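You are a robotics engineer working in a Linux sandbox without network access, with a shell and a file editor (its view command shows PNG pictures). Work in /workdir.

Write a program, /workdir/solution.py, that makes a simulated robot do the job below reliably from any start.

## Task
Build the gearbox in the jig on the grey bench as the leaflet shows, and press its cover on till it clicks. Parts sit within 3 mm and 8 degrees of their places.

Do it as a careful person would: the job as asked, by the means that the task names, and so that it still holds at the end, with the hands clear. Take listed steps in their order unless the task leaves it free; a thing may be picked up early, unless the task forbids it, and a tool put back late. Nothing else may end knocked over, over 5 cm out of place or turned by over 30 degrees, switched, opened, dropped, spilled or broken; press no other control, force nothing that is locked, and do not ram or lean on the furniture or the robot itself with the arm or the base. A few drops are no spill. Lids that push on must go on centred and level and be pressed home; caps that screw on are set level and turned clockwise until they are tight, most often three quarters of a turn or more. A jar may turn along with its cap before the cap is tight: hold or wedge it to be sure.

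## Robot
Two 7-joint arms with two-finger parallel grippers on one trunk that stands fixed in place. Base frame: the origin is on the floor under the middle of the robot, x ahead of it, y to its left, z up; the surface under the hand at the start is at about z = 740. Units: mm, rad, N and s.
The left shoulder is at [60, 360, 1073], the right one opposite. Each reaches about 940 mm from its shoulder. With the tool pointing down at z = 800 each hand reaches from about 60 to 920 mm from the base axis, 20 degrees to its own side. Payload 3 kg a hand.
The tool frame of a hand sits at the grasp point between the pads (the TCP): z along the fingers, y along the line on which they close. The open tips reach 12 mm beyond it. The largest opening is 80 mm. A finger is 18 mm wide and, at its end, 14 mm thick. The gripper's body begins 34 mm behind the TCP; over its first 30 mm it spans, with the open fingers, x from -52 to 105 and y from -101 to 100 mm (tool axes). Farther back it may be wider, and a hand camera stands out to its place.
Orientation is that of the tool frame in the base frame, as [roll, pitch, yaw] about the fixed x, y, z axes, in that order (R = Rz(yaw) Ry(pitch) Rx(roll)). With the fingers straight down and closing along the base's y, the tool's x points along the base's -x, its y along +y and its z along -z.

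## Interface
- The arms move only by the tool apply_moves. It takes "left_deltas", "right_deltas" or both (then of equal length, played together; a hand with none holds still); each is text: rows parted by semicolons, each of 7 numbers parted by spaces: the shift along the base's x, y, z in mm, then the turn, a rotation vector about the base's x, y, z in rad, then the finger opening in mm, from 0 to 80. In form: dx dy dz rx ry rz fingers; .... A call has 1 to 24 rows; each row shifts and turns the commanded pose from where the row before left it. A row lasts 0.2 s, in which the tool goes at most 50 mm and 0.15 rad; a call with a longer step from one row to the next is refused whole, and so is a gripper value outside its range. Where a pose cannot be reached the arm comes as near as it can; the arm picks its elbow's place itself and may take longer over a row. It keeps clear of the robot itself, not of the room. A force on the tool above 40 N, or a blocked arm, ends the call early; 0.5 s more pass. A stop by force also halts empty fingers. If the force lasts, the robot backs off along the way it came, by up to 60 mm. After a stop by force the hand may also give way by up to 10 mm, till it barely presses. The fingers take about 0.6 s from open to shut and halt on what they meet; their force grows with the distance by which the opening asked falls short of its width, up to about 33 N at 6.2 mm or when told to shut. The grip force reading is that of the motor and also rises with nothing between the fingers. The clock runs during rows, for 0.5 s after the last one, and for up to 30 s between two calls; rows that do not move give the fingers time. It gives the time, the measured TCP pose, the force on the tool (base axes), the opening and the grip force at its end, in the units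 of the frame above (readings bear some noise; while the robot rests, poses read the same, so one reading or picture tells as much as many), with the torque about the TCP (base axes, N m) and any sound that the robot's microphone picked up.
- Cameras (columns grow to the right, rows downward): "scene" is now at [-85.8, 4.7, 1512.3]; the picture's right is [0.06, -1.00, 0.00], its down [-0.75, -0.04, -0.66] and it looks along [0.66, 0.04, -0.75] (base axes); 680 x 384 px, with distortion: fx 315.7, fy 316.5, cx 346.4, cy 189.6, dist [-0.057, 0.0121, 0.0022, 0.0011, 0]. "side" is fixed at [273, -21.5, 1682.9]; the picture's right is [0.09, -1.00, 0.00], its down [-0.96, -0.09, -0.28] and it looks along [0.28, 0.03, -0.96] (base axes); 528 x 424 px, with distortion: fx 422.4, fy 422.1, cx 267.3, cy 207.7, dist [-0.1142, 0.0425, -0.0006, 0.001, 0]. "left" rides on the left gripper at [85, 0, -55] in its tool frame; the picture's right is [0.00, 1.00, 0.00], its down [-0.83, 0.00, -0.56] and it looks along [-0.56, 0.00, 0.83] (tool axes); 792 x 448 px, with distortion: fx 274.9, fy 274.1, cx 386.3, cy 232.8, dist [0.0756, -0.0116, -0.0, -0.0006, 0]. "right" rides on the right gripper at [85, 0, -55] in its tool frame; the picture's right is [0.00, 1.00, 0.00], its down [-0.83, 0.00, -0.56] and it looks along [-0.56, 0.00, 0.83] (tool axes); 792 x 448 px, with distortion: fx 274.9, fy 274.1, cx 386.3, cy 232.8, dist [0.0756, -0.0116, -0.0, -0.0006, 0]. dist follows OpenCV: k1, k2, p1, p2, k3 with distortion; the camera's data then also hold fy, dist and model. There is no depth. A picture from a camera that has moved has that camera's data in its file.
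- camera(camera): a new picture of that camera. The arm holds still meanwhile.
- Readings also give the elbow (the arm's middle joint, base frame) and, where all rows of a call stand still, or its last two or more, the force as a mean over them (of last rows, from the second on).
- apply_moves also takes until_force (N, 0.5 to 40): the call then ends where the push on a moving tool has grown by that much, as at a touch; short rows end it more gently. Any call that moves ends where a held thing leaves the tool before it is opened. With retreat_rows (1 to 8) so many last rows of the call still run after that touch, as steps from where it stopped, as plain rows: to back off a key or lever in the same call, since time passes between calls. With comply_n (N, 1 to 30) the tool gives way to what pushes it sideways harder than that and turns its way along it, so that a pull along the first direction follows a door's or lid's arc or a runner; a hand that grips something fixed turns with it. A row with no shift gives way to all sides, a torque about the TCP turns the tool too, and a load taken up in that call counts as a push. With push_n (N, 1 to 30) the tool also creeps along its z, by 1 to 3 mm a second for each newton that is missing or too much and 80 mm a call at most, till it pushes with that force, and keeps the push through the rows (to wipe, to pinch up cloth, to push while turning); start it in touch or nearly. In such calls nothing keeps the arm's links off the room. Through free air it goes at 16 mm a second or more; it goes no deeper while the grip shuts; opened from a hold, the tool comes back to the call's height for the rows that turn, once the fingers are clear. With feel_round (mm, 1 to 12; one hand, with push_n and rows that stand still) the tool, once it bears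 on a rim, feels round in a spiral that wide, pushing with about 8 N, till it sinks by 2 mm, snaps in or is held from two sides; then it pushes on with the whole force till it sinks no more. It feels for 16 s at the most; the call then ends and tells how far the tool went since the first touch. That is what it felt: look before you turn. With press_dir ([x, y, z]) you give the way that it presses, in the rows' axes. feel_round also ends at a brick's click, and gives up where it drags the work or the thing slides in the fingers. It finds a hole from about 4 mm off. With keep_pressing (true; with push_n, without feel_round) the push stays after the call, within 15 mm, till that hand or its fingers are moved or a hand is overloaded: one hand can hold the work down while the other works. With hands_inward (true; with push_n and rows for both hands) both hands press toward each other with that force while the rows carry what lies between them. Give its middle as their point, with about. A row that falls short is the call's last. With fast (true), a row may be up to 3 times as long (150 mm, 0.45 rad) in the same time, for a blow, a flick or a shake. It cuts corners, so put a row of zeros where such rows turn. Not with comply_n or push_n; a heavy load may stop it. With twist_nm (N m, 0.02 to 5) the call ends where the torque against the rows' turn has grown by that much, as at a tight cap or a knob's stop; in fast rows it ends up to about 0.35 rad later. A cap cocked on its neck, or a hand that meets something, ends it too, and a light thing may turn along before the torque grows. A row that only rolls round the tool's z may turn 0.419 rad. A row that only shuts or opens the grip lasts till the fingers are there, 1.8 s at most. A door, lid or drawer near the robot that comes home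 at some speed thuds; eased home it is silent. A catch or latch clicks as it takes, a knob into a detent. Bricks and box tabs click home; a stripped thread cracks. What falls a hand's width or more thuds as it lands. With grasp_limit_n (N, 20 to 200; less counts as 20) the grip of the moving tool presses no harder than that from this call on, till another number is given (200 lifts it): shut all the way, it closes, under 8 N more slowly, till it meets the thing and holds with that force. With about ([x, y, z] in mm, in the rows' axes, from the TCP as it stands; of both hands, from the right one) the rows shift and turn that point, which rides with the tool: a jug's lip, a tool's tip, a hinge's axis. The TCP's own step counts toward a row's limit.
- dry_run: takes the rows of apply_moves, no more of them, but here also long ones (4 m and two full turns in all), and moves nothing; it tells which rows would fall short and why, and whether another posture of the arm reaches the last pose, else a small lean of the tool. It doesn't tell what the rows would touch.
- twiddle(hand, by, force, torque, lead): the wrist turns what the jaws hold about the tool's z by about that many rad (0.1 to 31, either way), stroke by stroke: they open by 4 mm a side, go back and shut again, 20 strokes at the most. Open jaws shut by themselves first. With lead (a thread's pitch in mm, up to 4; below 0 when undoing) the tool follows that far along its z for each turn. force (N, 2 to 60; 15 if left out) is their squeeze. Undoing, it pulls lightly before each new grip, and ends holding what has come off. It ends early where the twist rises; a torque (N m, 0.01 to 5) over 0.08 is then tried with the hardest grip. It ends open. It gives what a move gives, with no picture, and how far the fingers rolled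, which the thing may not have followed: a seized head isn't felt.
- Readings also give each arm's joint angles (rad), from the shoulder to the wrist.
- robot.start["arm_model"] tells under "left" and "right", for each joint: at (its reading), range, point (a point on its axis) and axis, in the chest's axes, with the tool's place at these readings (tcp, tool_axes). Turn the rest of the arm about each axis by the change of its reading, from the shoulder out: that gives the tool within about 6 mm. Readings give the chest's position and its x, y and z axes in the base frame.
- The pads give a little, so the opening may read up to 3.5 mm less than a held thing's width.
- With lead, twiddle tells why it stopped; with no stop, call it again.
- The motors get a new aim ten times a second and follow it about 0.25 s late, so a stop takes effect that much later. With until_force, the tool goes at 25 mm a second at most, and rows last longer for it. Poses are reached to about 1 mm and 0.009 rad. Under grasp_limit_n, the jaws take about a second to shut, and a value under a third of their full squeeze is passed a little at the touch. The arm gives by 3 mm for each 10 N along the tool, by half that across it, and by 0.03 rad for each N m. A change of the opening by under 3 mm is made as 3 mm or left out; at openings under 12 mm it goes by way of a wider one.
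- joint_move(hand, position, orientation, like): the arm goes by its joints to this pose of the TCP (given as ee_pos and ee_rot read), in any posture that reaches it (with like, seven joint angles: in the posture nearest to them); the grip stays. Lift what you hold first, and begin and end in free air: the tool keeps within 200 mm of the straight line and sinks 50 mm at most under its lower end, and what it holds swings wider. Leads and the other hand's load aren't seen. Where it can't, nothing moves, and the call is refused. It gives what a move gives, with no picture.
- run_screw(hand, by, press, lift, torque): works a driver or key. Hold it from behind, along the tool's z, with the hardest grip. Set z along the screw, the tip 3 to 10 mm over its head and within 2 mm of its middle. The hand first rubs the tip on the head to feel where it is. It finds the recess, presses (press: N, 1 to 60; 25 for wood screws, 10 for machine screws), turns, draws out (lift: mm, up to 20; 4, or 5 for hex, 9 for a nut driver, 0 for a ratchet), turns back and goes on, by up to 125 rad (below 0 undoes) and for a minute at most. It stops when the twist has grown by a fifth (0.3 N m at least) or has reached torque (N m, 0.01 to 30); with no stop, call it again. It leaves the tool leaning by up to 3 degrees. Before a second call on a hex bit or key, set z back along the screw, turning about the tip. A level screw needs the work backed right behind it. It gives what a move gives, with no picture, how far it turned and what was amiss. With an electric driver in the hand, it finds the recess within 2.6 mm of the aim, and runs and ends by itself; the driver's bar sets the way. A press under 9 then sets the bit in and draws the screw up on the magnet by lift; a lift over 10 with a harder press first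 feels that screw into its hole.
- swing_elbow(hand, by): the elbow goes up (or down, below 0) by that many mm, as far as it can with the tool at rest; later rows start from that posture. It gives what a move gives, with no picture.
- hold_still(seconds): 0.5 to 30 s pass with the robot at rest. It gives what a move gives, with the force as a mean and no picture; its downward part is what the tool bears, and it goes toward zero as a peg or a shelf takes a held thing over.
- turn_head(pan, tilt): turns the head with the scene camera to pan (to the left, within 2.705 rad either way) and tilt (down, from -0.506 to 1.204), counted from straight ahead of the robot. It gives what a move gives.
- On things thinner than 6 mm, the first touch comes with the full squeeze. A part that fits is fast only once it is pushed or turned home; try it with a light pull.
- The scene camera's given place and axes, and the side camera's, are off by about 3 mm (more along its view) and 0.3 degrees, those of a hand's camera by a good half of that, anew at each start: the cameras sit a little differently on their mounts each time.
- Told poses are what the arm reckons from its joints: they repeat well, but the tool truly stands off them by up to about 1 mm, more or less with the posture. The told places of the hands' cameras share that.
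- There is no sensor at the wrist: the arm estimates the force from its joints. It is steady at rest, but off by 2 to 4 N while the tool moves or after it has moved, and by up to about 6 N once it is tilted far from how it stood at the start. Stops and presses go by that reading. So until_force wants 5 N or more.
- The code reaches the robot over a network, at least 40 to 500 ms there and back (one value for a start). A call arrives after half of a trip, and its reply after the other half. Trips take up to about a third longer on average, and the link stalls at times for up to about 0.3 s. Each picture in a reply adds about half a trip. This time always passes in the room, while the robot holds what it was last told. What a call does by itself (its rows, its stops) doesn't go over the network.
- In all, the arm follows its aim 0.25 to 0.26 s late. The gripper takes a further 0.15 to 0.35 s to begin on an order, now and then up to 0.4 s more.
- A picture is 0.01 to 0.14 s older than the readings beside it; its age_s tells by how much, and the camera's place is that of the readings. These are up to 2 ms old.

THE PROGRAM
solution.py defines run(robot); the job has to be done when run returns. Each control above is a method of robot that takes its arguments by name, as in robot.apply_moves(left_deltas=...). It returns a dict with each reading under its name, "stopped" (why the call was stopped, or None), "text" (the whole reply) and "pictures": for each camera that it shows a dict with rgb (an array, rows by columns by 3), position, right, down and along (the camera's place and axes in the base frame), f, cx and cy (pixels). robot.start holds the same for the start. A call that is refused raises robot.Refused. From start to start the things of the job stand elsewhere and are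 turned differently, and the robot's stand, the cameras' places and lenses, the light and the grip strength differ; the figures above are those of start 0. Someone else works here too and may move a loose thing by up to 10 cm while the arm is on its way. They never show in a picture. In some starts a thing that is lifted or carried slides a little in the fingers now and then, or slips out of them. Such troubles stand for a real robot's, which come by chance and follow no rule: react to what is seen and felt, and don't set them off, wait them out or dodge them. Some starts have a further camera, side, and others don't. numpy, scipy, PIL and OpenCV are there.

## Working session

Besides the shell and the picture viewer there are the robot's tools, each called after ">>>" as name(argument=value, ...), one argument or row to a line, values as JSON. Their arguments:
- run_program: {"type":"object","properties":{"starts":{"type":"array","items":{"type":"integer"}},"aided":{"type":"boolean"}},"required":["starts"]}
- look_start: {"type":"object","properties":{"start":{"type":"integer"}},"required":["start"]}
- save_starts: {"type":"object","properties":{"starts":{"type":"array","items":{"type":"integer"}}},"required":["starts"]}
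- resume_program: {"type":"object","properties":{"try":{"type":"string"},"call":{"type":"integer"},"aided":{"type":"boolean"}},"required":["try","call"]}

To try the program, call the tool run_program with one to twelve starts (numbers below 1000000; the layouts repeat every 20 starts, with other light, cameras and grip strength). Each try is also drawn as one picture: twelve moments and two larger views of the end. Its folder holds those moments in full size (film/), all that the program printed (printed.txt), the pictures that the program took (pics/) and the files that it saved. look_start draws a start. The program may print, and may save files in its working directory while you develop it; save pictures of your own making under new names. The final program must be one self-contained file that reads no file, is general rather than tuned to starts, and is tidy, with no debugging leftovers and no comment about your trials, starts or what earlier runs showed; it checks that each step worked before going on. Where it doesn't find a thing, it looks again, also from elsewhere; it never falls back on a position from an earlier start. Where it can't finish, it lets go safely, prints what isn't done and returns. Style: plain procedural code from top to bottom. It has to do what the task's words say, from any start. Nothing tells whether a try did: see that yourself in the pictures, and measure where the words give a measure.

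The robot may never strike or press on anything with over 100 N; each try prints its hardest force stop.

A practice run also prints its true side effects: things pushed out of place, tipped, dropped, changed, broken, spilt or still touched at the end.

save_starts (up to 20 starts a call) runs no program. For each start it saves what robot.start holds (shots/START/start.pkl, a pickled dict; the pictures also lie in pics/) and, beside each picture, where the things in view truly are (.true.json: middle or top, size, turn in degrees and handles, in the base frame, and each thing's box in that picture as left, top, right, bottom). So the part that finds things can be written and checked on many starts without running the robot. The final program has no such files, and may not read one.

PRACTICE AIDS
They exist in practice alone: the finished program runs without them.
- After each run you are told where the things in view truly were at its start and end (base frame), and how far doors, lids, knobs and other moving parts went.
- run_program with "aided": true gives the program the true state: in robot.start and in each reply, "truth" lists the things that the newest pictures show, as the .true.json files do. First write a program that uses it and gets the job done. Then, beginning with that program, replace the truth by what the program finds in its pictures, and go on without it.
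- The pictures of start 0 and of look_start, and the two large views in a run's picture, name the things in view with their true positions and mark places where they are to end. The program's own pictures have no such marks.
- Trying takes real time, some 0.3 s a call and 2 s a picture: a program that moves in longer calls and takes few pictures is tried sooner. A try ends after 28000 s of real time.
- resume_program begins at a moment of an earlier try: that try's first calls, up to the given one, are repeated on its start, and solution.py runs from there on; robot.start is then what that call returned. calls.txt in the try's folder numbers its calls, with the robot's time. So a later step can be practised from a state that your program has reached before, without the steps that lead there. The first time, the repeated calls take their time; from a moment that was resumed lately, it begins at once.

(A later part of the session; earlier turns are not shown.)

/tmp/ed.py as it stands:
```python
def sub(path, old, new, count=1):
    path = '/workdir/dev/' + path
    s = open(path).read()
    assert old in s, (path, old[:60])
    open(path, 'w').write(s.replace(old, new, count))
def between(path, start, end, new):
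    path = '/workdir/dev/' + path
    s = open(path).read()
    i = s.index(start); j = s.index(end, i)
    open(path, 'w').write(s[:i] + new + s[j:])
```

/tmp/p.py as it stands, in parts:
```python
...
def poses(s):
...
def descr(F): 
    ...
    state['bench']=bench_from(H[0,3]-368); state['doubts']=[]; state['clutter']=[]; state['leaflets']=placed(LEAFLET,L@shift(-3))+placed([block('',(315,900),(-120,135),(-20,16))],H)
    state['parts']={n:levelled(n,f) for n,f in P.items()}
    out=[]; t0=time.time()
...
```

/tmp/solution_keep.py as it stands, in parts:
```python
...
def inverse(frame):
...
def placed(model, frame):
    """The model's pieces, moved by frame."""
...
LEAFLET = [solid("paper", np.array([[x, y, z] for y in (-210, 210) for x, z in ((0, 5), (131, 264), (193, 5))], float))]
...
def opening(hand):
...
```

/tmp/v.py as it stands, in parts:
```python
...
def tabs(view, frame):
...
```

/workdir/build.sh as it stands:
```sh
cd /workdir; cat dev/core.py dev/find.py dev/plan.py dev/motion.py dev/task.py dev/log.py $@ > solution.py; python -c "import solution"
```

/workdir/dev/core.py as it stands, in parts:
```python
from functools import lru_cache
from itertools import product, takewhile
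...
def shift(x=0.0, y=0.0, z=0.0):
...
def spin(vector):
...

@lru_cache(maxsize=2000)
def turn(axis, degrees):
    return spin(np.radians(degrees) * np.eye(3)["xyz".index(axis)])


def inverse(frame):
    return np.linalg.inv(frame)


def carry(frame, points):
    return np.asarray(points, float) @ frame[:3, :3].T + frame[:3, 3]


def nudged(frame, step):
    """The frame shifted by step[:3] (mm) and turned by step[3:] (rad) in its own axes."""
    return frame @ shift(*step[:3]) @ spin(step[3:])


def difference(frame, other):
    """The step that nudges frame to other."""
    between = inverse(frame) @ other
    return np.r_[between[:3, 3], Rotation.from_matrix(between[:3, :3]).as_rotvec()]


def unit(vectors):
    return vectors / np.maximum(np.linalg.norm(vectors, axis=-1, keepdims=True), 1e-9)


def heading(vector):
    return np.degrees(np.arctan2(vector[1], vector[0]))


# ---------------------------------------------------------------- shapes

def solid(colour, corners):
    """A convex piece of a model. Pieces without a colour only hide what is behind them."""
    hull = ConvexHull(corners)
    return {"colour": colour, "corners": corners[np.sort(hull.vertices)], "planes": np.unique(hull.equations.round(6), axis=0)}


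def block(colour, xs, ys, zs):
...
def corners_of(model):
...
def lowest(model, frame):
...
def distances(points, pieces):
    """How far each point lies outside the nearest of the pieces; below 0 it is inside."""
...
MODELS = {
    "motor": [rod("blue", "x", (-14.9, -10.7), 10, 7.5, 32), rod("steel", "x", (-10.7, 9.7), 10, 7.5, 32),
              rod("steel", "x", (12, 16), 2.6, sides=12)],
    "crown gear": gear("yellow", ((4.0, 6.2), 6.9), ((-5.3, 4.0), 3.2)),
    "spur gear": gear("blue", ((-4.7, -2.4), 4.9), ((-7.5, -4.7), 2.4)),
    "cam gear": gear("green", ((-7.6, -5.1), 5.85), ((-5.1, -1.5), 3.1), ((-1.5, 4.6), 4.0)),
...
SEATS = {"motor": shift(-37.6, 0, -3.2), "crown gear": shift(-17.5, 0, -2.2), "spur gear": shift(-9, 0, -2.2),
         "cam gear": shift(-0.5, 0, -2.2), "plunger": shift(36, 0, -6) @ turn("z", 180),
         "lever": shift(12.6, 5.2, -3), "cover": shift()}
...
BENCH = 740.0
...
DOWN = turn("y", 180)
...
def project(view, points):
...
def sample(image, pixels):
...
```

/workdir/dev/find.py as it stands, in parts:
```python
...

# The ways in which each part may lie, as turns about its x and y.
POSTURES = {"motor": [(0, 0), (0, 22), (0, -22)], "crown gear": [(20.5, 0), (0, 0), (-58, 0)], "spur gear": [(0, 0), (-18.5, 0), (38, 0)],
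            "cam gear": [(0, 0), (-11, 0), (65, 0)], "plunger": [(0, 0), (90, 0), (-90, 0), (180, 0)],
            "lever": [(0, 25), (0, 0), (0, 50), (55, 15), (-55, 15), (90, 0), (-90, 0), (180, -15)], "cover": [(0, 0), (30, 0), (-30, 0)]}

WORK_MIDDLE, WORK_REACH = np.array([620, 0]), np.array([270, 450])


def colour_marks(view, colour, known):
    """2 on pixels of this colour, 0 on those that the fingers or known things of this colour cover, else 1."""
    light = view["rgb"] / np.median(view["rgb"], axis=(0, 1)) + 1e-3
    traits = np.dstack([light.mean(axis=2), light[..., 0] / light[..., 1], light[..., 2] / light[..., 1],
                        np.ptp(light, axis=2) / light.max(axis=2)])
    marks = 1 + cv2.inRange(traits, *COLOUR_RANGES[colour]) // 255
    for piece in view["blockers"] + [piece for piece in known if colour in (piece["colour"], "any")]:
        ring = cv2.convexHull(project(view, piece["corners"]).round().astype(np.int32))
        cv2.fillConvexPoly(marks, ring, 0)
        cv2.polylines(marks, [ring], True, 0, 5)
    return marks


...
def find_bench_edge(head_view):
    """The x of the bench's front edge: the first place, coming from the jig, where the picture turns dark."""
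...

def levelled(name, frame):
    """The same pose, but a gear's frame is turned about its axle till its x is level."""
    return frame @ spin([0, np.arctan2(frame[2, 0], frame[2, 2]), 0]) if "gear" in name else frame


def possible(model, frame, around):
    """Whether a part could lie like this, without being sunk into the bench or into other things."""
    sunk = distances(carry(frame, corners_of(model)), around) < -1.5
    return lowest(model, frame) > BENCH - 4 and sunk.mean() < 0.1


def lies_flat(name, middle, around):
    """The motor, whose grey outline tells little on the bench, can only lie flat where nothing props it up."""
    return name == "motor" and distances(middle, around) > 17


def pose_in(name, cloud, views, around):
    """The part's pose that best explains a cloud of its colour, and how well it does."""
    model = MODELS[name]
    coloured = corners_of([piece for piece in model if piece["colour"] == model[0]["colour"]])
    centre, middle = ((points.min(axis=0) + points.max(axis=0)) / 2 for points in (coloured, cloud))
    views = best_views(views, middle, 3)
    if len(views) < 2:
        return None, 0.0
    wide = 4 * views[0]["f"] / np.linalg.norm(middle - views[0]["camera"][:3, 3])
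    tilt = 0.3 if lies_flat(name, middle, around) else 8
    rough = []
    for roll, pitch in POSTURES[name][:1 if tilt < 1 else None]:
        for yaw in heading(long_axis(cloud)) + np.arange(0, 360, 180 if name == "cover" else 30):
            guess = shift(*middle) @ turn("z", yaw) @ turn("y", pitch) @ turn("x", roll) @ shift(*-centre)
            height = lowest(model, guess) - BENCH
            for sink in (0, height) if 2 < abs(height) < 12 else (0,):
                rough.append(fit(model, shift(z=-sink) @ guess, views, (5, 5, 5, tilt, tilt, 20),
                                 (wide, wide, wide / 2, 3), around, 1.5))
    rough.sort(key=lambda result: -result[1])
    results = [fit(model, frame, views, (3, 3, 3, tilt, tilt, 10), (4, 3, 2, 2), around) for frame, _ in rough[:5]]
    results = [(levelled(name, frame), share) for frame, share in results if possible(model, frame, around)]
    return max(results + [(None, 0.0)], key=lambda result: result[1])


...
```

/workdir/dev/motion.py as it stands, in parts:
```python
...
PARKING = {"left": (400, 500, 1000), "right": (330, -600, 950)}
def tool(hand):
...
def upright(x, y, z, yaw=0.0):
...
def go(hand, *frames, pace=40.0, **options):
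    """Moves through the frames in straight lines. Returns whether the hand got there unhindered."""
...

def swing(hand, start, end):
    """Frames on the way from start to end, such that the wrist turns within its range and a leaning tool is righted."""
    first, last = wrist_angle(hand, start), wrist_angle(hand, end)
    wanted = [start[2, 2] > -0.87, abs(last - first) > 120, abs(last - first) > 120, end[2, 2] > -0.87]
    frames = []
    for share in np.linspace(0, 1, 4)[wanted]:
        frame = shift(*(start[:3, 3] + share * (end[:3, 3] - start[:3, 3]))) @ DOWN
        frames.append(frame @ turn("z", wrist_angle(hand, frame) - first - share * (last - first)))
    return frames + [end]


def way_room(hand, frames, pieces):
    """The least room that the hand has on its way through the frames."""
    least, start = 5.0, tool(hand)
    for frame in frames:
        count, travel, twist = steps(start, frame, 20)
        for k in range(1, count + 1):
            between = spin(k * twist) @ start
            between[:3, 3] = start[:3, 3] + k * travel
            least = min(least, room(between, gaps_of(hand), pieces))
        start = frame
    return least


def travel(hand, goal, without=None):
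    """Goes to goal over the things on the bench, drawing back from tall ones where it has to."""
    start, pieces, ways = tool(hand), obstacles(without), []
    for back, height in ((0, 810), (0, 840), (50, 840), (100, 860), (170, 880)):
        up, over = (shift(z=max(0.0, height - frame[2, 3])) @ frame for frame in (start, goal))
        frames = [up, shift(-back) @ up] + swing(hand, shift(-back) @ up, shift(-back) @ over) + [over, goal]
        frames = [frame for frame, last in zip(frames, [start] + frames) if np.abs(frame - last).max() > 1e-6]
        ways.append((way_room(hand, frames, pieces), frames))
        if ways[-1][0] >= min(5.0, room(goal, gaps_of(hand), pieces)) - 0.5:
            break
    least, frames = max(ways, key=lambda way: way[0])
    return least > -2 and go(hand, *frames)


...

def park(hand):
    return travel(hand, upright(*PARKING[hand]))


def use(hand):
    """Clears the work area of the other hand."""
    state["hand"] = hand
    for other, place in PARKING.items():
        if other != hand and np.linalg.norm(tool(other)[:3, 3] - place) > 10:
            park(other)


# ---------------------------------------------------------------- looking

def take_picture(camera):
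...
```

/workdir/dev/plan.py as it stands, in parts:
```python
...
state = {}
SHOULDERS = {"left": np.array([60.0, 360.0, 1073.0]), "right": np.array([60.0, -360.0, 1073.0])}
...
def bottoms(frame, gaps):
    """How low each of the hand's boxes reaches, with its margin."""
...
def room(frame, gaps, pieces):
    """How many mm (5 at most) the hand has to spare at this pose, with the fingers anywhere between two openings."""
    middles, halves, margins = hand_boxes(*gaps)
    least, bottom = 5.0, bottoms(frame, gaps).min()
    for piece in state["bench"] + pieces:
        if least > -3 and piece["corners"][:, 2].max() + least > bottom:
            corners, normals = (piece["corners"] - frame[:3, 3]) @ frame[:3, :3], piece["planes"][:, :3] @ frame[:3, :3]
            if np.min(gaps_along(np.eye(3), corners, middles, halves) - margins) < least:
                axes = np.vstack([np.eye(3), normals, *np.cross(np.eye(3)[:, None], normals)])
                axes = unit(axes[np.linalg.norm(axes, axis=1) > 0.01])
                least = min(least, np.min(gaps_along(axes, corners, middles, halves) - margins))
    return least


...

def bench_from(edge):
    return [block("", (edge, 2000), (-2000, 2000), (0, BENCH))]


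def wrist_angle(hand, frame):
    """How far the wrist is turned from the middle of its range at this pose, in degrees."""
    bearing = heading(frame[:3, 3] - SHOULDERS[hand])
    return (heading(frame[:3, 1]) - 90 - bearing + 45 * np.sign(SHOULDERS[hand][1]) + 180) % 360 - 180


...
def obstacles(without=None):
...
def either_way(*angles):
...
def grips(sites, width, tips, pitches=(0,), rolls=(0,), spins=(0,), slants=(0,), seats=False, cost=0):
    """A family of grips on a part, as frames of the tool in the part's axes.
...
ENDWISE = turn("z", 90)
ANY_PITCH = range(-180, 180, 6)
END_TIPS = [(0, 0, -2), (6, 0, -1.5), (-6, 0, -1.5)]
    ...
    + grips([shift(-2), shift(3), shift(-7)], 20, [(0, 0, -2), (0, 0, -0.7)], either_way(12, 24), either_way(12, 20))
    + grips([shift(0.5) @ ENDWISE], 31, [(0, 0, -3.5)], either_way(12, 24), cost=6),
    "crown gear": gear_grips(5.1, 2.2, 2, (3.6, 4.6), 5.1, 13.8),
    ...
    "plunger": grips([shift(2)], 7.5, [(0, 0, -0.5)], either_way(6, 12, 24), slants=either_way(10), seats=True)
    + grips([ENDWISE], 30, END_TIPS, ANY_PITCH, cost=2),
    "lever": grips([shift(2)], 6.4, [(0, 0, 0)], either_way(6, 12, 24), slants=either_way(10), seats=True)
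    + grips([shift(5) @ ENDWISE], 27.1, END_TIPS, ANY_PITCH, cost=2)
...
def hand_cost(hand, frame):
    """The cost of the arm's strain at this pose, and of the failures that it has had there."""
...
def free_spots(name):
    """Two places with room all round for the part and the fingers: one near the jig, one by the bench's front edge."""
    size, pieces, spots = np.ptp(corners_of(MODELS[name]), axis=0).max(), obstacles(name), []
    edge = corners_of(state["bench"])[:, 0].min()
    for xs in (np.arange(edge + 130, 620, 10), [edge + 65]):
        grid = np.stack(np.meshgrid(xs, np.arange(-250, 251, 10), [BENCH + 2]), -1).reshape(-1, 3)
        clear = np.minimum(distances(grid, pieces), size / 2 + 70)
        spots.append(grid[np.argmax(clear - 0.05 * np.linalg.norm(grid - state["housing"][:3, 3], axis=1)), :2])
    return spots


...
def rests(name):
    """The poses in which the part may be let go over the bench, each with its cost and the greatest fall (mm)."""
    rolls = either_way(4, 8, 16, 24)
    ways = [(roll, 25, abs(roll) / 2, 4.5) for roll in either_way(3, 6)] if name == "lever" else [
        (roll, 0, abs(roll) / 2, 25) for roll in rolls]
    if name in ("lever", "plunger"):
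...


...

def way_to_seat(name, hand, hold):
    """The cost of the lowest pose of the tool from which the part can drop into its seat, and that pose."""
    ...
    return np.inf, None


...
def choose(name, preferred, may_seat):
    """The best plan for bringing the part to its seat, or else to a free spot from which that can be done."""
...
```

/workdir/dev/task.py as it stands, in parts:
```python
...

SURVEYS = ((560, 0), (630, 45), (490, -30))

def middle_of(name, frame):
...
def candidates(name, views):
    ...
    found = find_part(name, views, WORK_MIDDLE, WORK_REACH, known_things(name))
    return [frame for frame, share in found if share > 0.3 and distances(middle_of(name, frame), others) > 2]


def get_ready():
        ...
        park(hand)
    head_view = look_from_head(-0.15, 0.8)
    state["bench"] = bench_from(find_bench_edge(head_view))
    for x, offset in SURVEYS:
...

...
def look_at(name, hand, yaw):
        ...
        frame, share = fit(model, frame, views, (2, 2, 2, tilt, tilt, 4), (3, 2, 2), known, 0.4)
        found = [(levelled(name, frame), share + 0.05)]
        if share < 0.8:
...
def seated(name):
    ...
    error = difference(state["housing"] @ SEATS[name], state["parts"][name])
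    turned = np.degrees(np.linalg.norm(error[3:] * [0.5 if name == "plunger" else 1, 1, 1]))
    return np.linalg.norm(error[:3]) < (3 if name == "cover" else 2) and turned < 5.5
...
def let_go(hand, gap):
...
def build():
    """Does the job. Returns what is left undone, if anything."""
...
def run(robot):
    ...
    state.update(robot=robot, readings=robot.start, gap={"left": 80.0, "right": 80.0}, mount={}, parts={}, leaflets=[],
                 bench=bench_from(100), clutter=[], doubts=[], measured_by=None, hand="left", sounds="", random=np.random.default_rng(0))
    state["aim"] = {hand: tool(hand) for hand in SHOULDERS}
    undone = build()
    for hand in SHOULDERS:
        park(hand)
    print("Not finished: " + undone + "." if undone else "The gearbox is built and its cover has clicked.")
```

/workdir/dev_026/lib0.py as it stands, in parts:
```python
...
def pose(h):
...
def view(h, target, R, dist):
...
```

```bash
mkdir -p /workdir/dev_029 && cp /workdir/dev/*.py /workdir/dev_029/; cd /tmp; cat > e1.py <<'E'
from ed import *
# ---- find.py
between('find.py', '# The ways in which each part may lie', 'def colour_marks', '''# The ways in which each part may lie, as turns about its x and y.
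POSTURES = {"motor": [(0, 0), (0, -90), (0, 22), (0, -22), (45, 0), (-45, 0), (90, 0)],
            "crown gear": [(20.5, 0), (0, 0), (-58, 0)],
            "spur gear": [(0, 0), (-18.5, 0), (38, 0)],
            "cam gear": [(0, 0), (-11, 0), (65, 0)],
            "plunger": [(0, 0), (84, 0), (-84, 0), (117, 0), (-117, 0), (180, 0)],
            "lever": [(0, 25), (0, 0), (0, 50), (55, 15), (-55, 15), (90, 0), (-90, 0), (180, -15)],
            "cover": [(0, 0), (30, 0), (-30, 0)]}

WORK_MIDDLE, WORK_REACH = np.array([580, 0]), np.array([310, 450])


''')
between('find.py', 'def levelled', 'def possible', '''def shows_tabs(view, frame):
    """Whether the motor's two brass tabs stand out from its blue cap on the top side of this frame."""
    grid = np.stack(np.meshgrid([-14.2, -13.5, -12.8], np.arange(-5.5, 5.6, 0.5), [7.6]), -1)[:, :, 0]
    red, _, blue = sample(view["rgb"].astype(np.float32), project(view, carry(frame, grid))).T
    brass = (red - blue) / (red + blue + 1)
    return np.max(np.minimum(brass[:, :6].max(axis=1), brass[:, -6:].max(axis=1)) - brass[:, 9:14].mean(axis=1)) > 0.2


def completed(name, frame, views):
    """Settles the turn that a part's outline doesn't tell.

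    A gear's x is set level, so is the y of the round plunger on its flat bottom, and the motor's z goes by its tabs.
    """
    if "gear" in name:
        return frame @ spin([0, np.arctan2(frame[2, 0], frame[2, 2]), 0])
    if name == "plunger" and frame[2, 2] > 0.88:
        return frame @ spin([-np.arctan2(frame[2, 1], frame[2, 2]), 0, 0])
    if name == "motor":
        sights = unit(np.array([view["camera"][:3, 3] - frame[:3, 3] for view in views]))
        facing = max(frame, frame @ turn("x", 180), key=lambda side: np.max(sights @ side[:3, 2]))
        return facing if any(shows_tabs(view, facing) for view in views) else facing @ turn("x", 180)
    return frame


''')
sub('find.py', 'can only lie flat where nothing props it up', 'can only rest on a flat face where nothing props it up')
sub('find.py', 'POSTURES[name][:1 if tilt < 1 else None]', 'POSTURES[name][:2 if tilt < 1 else None]')
sub('find.py', '(levelled(name, frame), share)', '(completed(name, frame, views), share)')
sub('task.py', '(levelled(name, frame), share + 0.05)', '(completed(name, frame, views), share + 0.05)')
sub('task.py', '''np.degrees(np.linalg.norm(error[3:] * [0.5 if name == "plunger" else 1, 1, 1]))''', 'np.degrees(np.linalg.norm(error[3:]))')
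sub('task.py', 'SURVEYS = ((560, 0), (630, 45), (490, -30))', 'SURVEYS = ((560, 0), (630, 45), (440, -30))')
sub('task.py', '''    return [frame for frame, share in found if share > 0.3 and distances(middle_of(name, frame), others) > 2]''',
'''    return [frame for frame, share in found
            if share > 0.3 and distances(middle_of(name, frame), others) > 2 and frame[0, 3] > state["edge"]]''')
sub('task.py', 'state["bench"] = bench_from(find_bench_edge(head_view))', 'state["edge"] = find_bench_edge(head_view)')
sub('task.py', 'bench=bench_from(100)', 'edge=100')
# ---- plan.py
sub('plan.py', 'for piece in state["bench"] + pieces:', 'for piece in [bench_from(state["edge"])] + pieces:')
sub('plan.py', '''def bench_from(edge):
    return [block("", (edge, 2000), (-2000, 2000), (0, BENCH))]''', '''@lru_cache
def bench_from(edge):
    return block("", (edge, 2000), (-2000, 2000), (0, BENCH))''')
sub('plan.py', '''    edge = corners_of(state["bench"])[:, 0].min()
    for xs in (np.arange(edge + 130, 620, 10), [edge + 65]):''', '''    for xs in (np.arange(state["edge"] + 130, 620, 10), [state["edge"] + 65]):''')
sub('plan.py', '''    + grips([ENDWISE], 30, END_TIPS, ANY_PITCH, cost=2),
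    "lever"''', '''    + grips([ENDWISE], 30, END_TIPS + [(x, 0, -0.3) for x in either_way(3, 6)], ANY_PITCH, cost=2),
    "lever"''')
sub('plan.py', '''    + grips([shift(0.5) @ ENDWISE], 31,''', '''    + grips([shift(-2), shift(3), shift(-7)], 20, [(0, 0, -2), (0, 0, -0.7)], ANY_PITCH, cost=3)
    + grips([shift(0.5) @ ENDWISE], 31, [(0, 0, -3.5), (6, 0, -2), (-6, 0, -2)], range(-180, 180, 12), cost=8)
    + grips([shift(0.5) @ ENDWISE], 31,''')
between('plan.py', '@lru_cache\ndef rests', 'def way_to_seat', '''@lru_cache
def rests(name):
    """The poses in which the part may be let go over the bench, each with its cost and the greatest fall (mm).

    A part that lies upside down is turned over by way of a costly halfway pose.
    """
    rolls = either_way(4, 8, 16, 24)
    ways = [(roll, 0, abs(roll) / 2) for roll in rolls]
    if name == "lever":
        ways = [(roll, 25, abs(roll) / 2) for roll in either_way(3, 6)]
    if name in ("lever", "plunger"):
        ways += [(side + roll, 0, 50 + abs(roll) / 2) for side in (90, -90) for roll in rolls]
    if name == "motor":
        ways += [(0, -lean, lean / 2) for lean in (12, 24, 36)]
        ways += [(0, -90 - lean, 50 + abs(lean) / 2) for lean in either_way(5, 10, 15)]
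    frames = [(turn("y", pitch) @ turn("x", roll), cost) for roll, pitch, cost in ways]
    return [(shift(z=BENCH + 0.5 - lowest(MODELS[name], frame)) @ frame, cost) for frame, cost in frames]


def way_to_lay(name, hand, hold, spots, budget):
    """The cost of the best pose of the tool from which the part comes to lie free and well turned, and that pose.

    At the spot by the bench's edge only the fingers are over the bench, so the hand can lean further.
    """
    pieces, best = obstacles(name), (budget, None)
    seat_yaw = heading((state["housing"] @ SEATS[name])[:3, 0])
    for (spot, boxes, extra), (rest, cost) in product(zip(spots, (None, 4), (0, 8)), rests(name)):
        fall = max(0.0, BENCH + 0.5 - bottoms(rest @ hold["held"], hold["gaps"])[:boxes].min())
        for yaw in either_way(30, 60, 90, 120, 150) + [180]:
            total = cost + extra + fall + abs(yaw) / 45
            if fall > (12 if "gear" in name or name == "cover" else 4.5) or total >= best[0]:
                break
            frame = shift(*spot, fall) @ turn("z", seat_yaw + yaw) @ rest @ hold["held"]
            total += hand_cost(hand, frame)
            wrist_clear = frame[2, 2] < -0.64 or carry(frame, (0, 0, -120))[0] < state["edge"]
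            if total < best[0] and wrist_clear and room(frame, hold["gaps"], pieces) > 0.4:
                best = total, frame
    return best


''')
sub('plan.py', ', each with its cost and the greatest fall (mm).', ', each with its cost.')
# ---- motion.py
between('motion.py', 'def swing', 'def way_room', '''def swing(hand, start, end):
    """Frames on the way from start to end, such that the wrist turns within its range and a leaning tool is righted."""
    first, last = wrist_angle(hand, start), wrist_angle(hand, end)
    far = max(abs(first), abs(last)) > 60
    frames = []
    for share in np.linspace(0, 1, 4)[[start[2, 2] > -0.87, far, far, end[2, 2] > -0.87]]:
        frame = shift(*(start[:3, 3] + share * (end[:3, 3] - start[:3, 3]))) @ DOWN
        frames.append(frame @ turn("z", wrist_angle(hand, frame) - first - share * (last - first)))
    return frames + [end]


''')
sub('motion.py', '((0, 810), (0, 840)', '((0, 800), (0, 840)')
between('motion.py', 'def park', 'def use', '''def park(hand):
    """Takes the hand aside. An arm that has wound itself up gets its first posture back there."""
    joints = hand + "_joint angles"
    home = state["robot"].start[joints]
    if travel(hand, upright(*PARKING[hand])) and abs(state["readings"][joints][2] - home[2]) < 1.2:
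        return
    go(hand, shift(z=max(0.0, 900 - tool(hand)[2, 3])) @ tool(hand))
    with suppress(state["robot"].Refused):
        state["readings"] = state["robot"].joint_move(
            hand=hand, position=list(PARKING[hand]), orientation=[np.pi, 0, np.pi], like=list(home))
        state["aim"][hand] = tool(hand)


''')
sub('core.py', 'from functools', 'from contextlib import suppress\nfrom functools')
E
python e1.py; cd /workdir; sh build.sh; sed -i 's/levelled(n,f)/(f@spin([0,np.arctan2(f[2,0],f[2,2]),0]) if "gear" in n else f)/; s/state\[.bench.\]=bench_from(H\[0,3\]-368)/state["edge"]=H[0,3]-368/' /tmp/p.py; grep -n "swing" dev/*.py; OMP_NUM_THREADS=1 python /tmp/p.py 1 4 5 6 10 12 13 16 17 19 | cut -c1-150
```

```text
dev/dbg.py:32:    ok = go(h, high(tool(h), z), *swing(h, high(tool(h), z), high(F, z)), F)
dev/e7.py:18:        r = dry('left', *swing('left', tool('left'), U), P)
dev/motion.py:92:def swing(hand, start, end):
dev/motion.py:121:        frames = [up, shift(-back) @ up] + swing(hand, shift(-back) @ up, shift(-back) @ over) + [over, goal]
dev/motion.py:132:    for frame in swing(hand, start, shift(z=50) @ goal) + [goal]:
1 1.0 
    motor: RELAY 19.5 left w(20, 26) take yaw -92 tilt 0/11 room 1.3 strain 0.00 put [545. -13. 759.] yaw -89 tilt 0/12
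    lever: RELAY 17.7 right w(6.4, 12.4) take yaw 59 tilt 24/0 room 4.4 strain 0.00 put [553. -24. 760.] yaw -29 tilt 24/0
4 1.5 
    crown gear: RELAY 18.0 left w(13.8, 19.8) take yaw -193 tilt 2/0 room 4.4 strain 0.00 put [556.  30. 757.] yaw 0 tilt 24/0
    cover: RELAY 25.7 right w(72.1, 78.1) take yaw 0 tilt -6/0 room 1.2 strain 0.12 put [491.  49. 759.] yaw 0 tilt -27/0
5 2.6 
    lever: RELAY 24.2 left w(28.6, 34.6) take yaw -22 tilt 24/2 room 2.1 strain 0.00 put [485. -27. 756.] yaw 3 tilt -24/0
6 3.7 
    motor: RELAY 17.4 right w(20, 26) take yaw -257 tilt 0/0 room 5.0 strain 0.00 put [500. -22. 758.] yaw -29 tilt 0/0
    lever: RELAY 75.4 left w(13, 19) take yaw -146 tilt 2/1 room 0.3 strain 0.00 put [494. -13. 754.] yaw -89 tilt 0/0
    cover: RELAY 20.0 right w(72.1, 78.1) take yaw 2 tilt -8/0 room 2.2 strain 0.00 put [445.  -1. 756.] yaw 0 tilt -9/0
10 3.3 
    crown gear: RELAY 19.7 left w(13.8, 19.8) take yaw -143 tilt 20/0 room 2.5 strain 0.00 put [607.  86. 756.] yaw 30 tilt 41/0
    lever: RELAY 23.8 right w(28.6, 34.6) take yaw -3 tilt 1/0 room 2.4 strain 0.00 put [605.  74. 760.] yaw -180 tilt 0/0
12 0.8 
    lever: RELAY 18.0 right w(6.4, 12.4) take yaw -194 tilt -1/0 room 5.0 strain 0.00 put [597.  28. 761.] yaw -270 tilt -1/0
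    cover: RELAY 20.2 right w(72.1, 78.1) take yaw 0 tilt -19/0 room 3.1 strain 0.00 put [543.  49. 757.] yaw 0 tilt -18/0
13 1.1 
    motor: seat 9.2 right w(20, 26) take yaw -47 tilt 0/0 room 5.0 strain 0.85 put [615.  20. 773.] yaw -270 tilt 0/0
    crown gear: RELAY 18.0 right w(13.8, 19.8) take yaw -15 tilt 3/0 room 3.7 strain 0.00 put [505. -20. 757.] yaw -180 tilt -18/0
    lever: seat 12.0 left w(6.4, 12.4) take yaw 39 tilt 19/-7 room 2.7 strain 0.79 put [620. -33. 774.] yaw -89 tilt -6/0
16 1.6 
    crown gear: RELAY 18.0 left w(13.8, 19.8) take yaw -125 tilt -4/0 room 3.3 strain 0.01 put [605. -20. 757.] yaw 0 tilt 17/0
    cam gear: seat 9.5 left w(11.7, 17.7) take yaw 0 tilt 0/0 room 1.0 strain 0.00 put [707. -20. 776.] yaw 0 tilt 0/0
    lever: seat 9.6 left w(6.4, 12.4) take yaw -137 tilt 14/7 room 2.2 strain 0.29 put [720. -32. 775.] yaw -89 tilt -12/0
17 1.9 
    motor: RELAY 17.3 right w(20, 26) take yaw 70 tilt 0/0 room 5.0 strain 0.00 put [ 465. -109.  758.] yaw -29 tilt 0/0
    crown gear: seat 16.3 right w(2.2, 8.2) take yaw -77 tilt -22/-3 room 4.6 strain 0.95 put [ 620. -104.  778.] yaw -270 tilt 0/0
    lever: seat 11.4 left w(6.4, 12.4) take yaw 48 tilt 18/0 room 5.0 strain 0.89 put [ 620. -133.  774.] yaw -89 tilt -6/0
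    cover: RELAY 20.2 right w(72.1, 78.1) take yaw -12 tilt 17/0 room 2.1 strain 0.00 put [ 411. -101.  757.] yaw 0 tilt 17/0
19 0.8 
    motor: RELAY 22.0 right w(31, 37) take yaw 15 tilt 0/0 room 3.0 strain 0.00 put [497. -20. 757.] yaw 0 tilt 0/0
    cover: RELAY 28.1 right w(72.1, 78.1) take yaw -3 tilt -14/0 room 3.0 strain 0.00 put [441.  -1. 760.] yaw 0 tilt -29/0
```

```bash
cd /tmp; cat > e1.py <<'E'
from ed import *
sub('plan.py', '''def wrist_angle(hand, frame):
    """How far the wrist is turned from the middle of its range at this pose, in degrees."""
    bearing = heading(frame[:3, 3] - SHOULDERS[hand])
    return (heading(frame[:3, 1]) - 90 - bearing + 45''', '''def bearing(hand, frame):
    return heading(frame[:3, 3] - SHOULDERS[hand])


def wrist_angle(hand, frame):
    """How far the wrist is turned from the middle of its range at this pose, in degrees."""
    return (heading(frame[:3, 1]) - 90 - bearing(hand, frame) + 45''')
sub('motion.py', 'far = max(abs(first), abs(last)) > 60', 'far = abs(last - first + bearing(hand, end) - bearing(hand, start)) > 100')
E
python e1.py; cat > /tmp/t5.py <<'E'
exec(open('/tmp/p.py').read().split("if __name__")[0])
H,L,P=poses(4)
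state.update(housing=H,edge=H[0,3]-368,doubts=[],clutter=[],leaflets=placed(LEAFLET,L@shift(-3)))
for n,post in [('plunger',(84,0)),('plunger',(-84,0)),('plunger',(117,0)),('plunger',(180,0)),('motor',(180,0)),('motor',(0,-90)),('motor',(90,0)),('lever',(90,0)),('lever',(180,-15)),('lever',(55,15))]:
    for yaw in (10,100,-130):
        F=turn('z',yaw)@turn('y',post[1])@turn('x',post[0]); F=shift(560,40,740-lowest(MODELS[n],F))@F
        state['parts']={n:F}; t0=time.time(); p=choose(n,None,True)
        if p is None: print(n,post,yaw,'NONE'); continue
        G=p['put']@inverse(p['held'])
        print(n,post,yaw,'%.1fs'%(time.time()-t0),'seat' if p['seats'] else 'relay','%.0f'%p['cost'],p['hand'],p['gaps'],'take',descr(p['take']),'put',p['put'][:3,3].round(),descr(p['put']),'part up',G[2,:3].round(2),'fall %.1f'%(lowest(MODELS[n],G)-740))
E
OMP_NUM_THREADS=1 python /tmp/t5.py
```

```text
plunger (84, 0) 10 0.7s relay 31 left (30, 36) take yaw -80 tilt 41/0 put [536.  30. 756.] yaw 0 tilt -26/0 part up [-0.    0.28  0.96] fall 2.9
plunger (84, 0) 100 0.8s relay 33 left (30, 36) take yaw 9 tilt 35/0 put [537.  30. 756.] yaw 0 tilt -24/0 part up [0.   0.41 0.91] fall 2.2
plunger (84, 0) -130 0.8s relay 31 right (30, 36) take yaw -220 tilt 41/0 put [536.  30. 756.] yaw 0 tilt -26/0 part up [-0.    0.28  0.96] fall 2.9
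plunger (-84, 0) 10 0.6s relay 33 right (30, 36) take yaw -260 tilt 41/0 put [547.  19. 756.] yaw -270 tilt -26/0 part up [ 0.   -0.28  0.96] fall 2.9
plunger (-84, 0) 100 0.8s relay 33 left (30, 36) take yaw -170 tilt 41/0 put [547.  41. 756.] yaw -90 tilt -26/0 part up [ 0.   -0.28  0.96] fall 2.9
plunger (-84, 0) -130 0.8s relay 34 right (30, 36) take yaw -220 tilt -12/0 put [553.  27. 757.] yaw -29 tilt 48/0 part up [ 0.   -0.41  0.91] fall 1.7
plunger (117, 0) 10 0.7s relay 68 right (30, 36) take yaw -260 tilt -3/0 put [548.  30. 757.] yaw -180 tilt 24/0 part up [0. 1. 0.] fall 0.5
plunger (117, 0) 100 0.7s relay 68 left (30, 36) take yaw -170 tilt -3/0 put [548.  30. 757.] yaw -180 tilt 24/0 part up [0. 1. 0.] fall 0.5
plunger (117, 0) -130 0.9s relay 68 left (30, 36) take yaw -39 tilt -3/0 put [548.  30. 757.] yaw -180 tilt 24/0 part up [0. 1. 0.] fall 0.5
plunger (180, 0) 10 0.7s relay 84 left (30, 36) take yaw -80 tilt 42/0 put [537.  30. 756.] yaw 0 tilt -23/0 part up [-0.    0.91 -0.41] fall 2.4
plunger (180, 0) 100 0.9s relay 86 left (30, 36) take yaw -170 tilt 42/0 put [552.  39. 756.] yaw -120 tilt -23/0 part up [ 0.   -0.91 -0.41] fall 2.4
plunger (180, 0) -130 0.8s relay 84 right (30, 36) take yaw -220 tilt 42/0 put [537.  30. 756.] yaw 0 tilt -23/0 part up [-0.    0.91 -0.41] fall 2.4
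motor (180, 0) 10 0.9s relay 80 left (20, 26) take yaw 10 tilt 29/0 put [352.  30. 759.] yaw 0 tilt -60/0 part up [ 1. -0.  0.] fall 0.5
motor (180, 0) 100 0.9s relay 80 right (20, 26) take yaw -260 tilt 29/0 put [352.  30. 759.] yaw 0 tilt -60/0 part up [ 1. -0.  0.] fall 0.5
motor (180, 0) -130 0.9s relay 80 left (20, 26) take yaw -130 tilt 29/0 put [352.  30. 759.] yaw 0 tilt -60/0 part up [ 1. -0.  0.] fall 0.5
motor (0, -90) 10 0.6s relay 26 left (20, 26) take yaw 10 tilt -30/0 put [547.  23. 758.] yaw -89 tilt 47/0 part up [0.21 0.   0.98] fall 0.5
motor (0, -90) 100 0.6s relay 27 right (20, 26) take yaw -260 tilt -30/0 put [557.  24. 759.] yaw -29 tilt 47/0 part up [0.21 0.   0.98] fall 0.5
motor (0, -90) -130 0.8s relay 26 left (20, 26) take yaw -130 tilt -30/0 put [547.  19. 759.] yaw -89 tilt 47/0 part up [0.21 0.   0.98] fall 0.5
motor (90, 0) 10 0.2s relay 37 right (31, 37) take yaw -260 tilt -17/0 put [550.  28. 761.] yaw -29 tilt 48/0 part up [0.   0.41 0.91] fall 0.5
motor (90, 0) 100 0.2s relay 37 left (31, 37) take yaw -170 tilt -17/0 put [550.  31. 761.] yaw 30 tilt 48/0 part up [0.   0.41 0.91] fall 0.5
motor (90, 0) -130 0.2s relay 37 left (31, 37) take yaw -39 tilt -17/0 put [550.  31. 761.] yaw 30 tilt 48/0 part up [0.   0.41 0.91] fall 0.5
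lever (90, 0) 10 3.4s relay 44 left (28.6, 34.6) take yaw -105 tilt 44/0 put [349.  36. 756.] yaw 0 tilt -45/0 part up [-0.42 -0.    0.91] fall 4.8
lever (90, 0) 100 3.8s relay 46 right (28.6, 34.6) take yaw -15 tilt 38/0 put [347.  29. 756.] yaw 27 tilt -45/0 part up [-0.42  0.09  0.9 ] fall 4.8
lever (90, 0) -130 3.5s relay 42 right (28.6, 34.6) take yaw -245 tilt 44/0 put [347.  28. 756.] yaw 30 tilt -45/0 part up [-0.42 -0.    0.91] fall 4.8
lever (180, -15) 10 NONE
lever (180, -15) 100 NONE
lever (180, -15) -130 NONE
lever (55, 15) 10 1.7s relay 24 right (28.6, 34.6) take yaw 79 tilt -28/0 put [559.  24. 756.] yaw 0 tilt 24/0 part up [-0.42 -0.    0.91] fall 0.5
lever (55, 15) 100 1.8s relay 24 left (28.6, 34.6) take yaw -190 tilt -10/0 put [549.  24. 763.] yaw 0 tilt 42/0 part up [-0.42  0.    0.91] fall 0.5
lever (55, 15) -130 1.6s relay 24 left (28.6, 34.6) take yaw -60 tilt -10/0 put [549.  24. 763.] yaw 0 tilt 42/0 part up [-0.42  0.    0.91] fall 0.5
```

```bash
cd /tmp; cat > e1.py <<'E'
from ed import *
sub('plan.py', '''            if fall > (12 if "gear" in name or name == "cover" else 4.5) or total >= best[0]:''', '''            if fall > (4.5 if name in TIPPY and cost < HALFWAY else 12) or total >= best[0]:''')
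sub('plan.py', '0, 50 + abs(roll) / 2)', '0, HALFWAY + abs(roll) / 2)')
sub('plan.py', '-90 - lean, 50 + abs(lean) / 2)', '-90 - lean, HALFWAY + abs(lean) / 2)')
sub('plan.py', '''@lru_cache
def rests''', '''TIPPY = ("motor", "plunger", "lever")
HALFWAY = 50


@lru_cache
def rests''')
between('task.py', '    undone = build()', '    print(', '''    try:
        undone = build()
    except robot.Refused as refusal:
        undone = "the robot refused a move (%s)" % refusal
    for hand in SHOULDERS:
        if state["readings"][hand + "_finger_force"] > 5 and opening(hand) > 0.5:
            go(hand, shift(z=BENCH - tool(hand)[2, 3]) @ tool(hand), until_force=5)
            let_go(hand, min(80.0, opening(hand) + 8))
        park(hand)
''')
E
python e1.py; cd /workdir; sh build.sh
```

```text
(no output)
```

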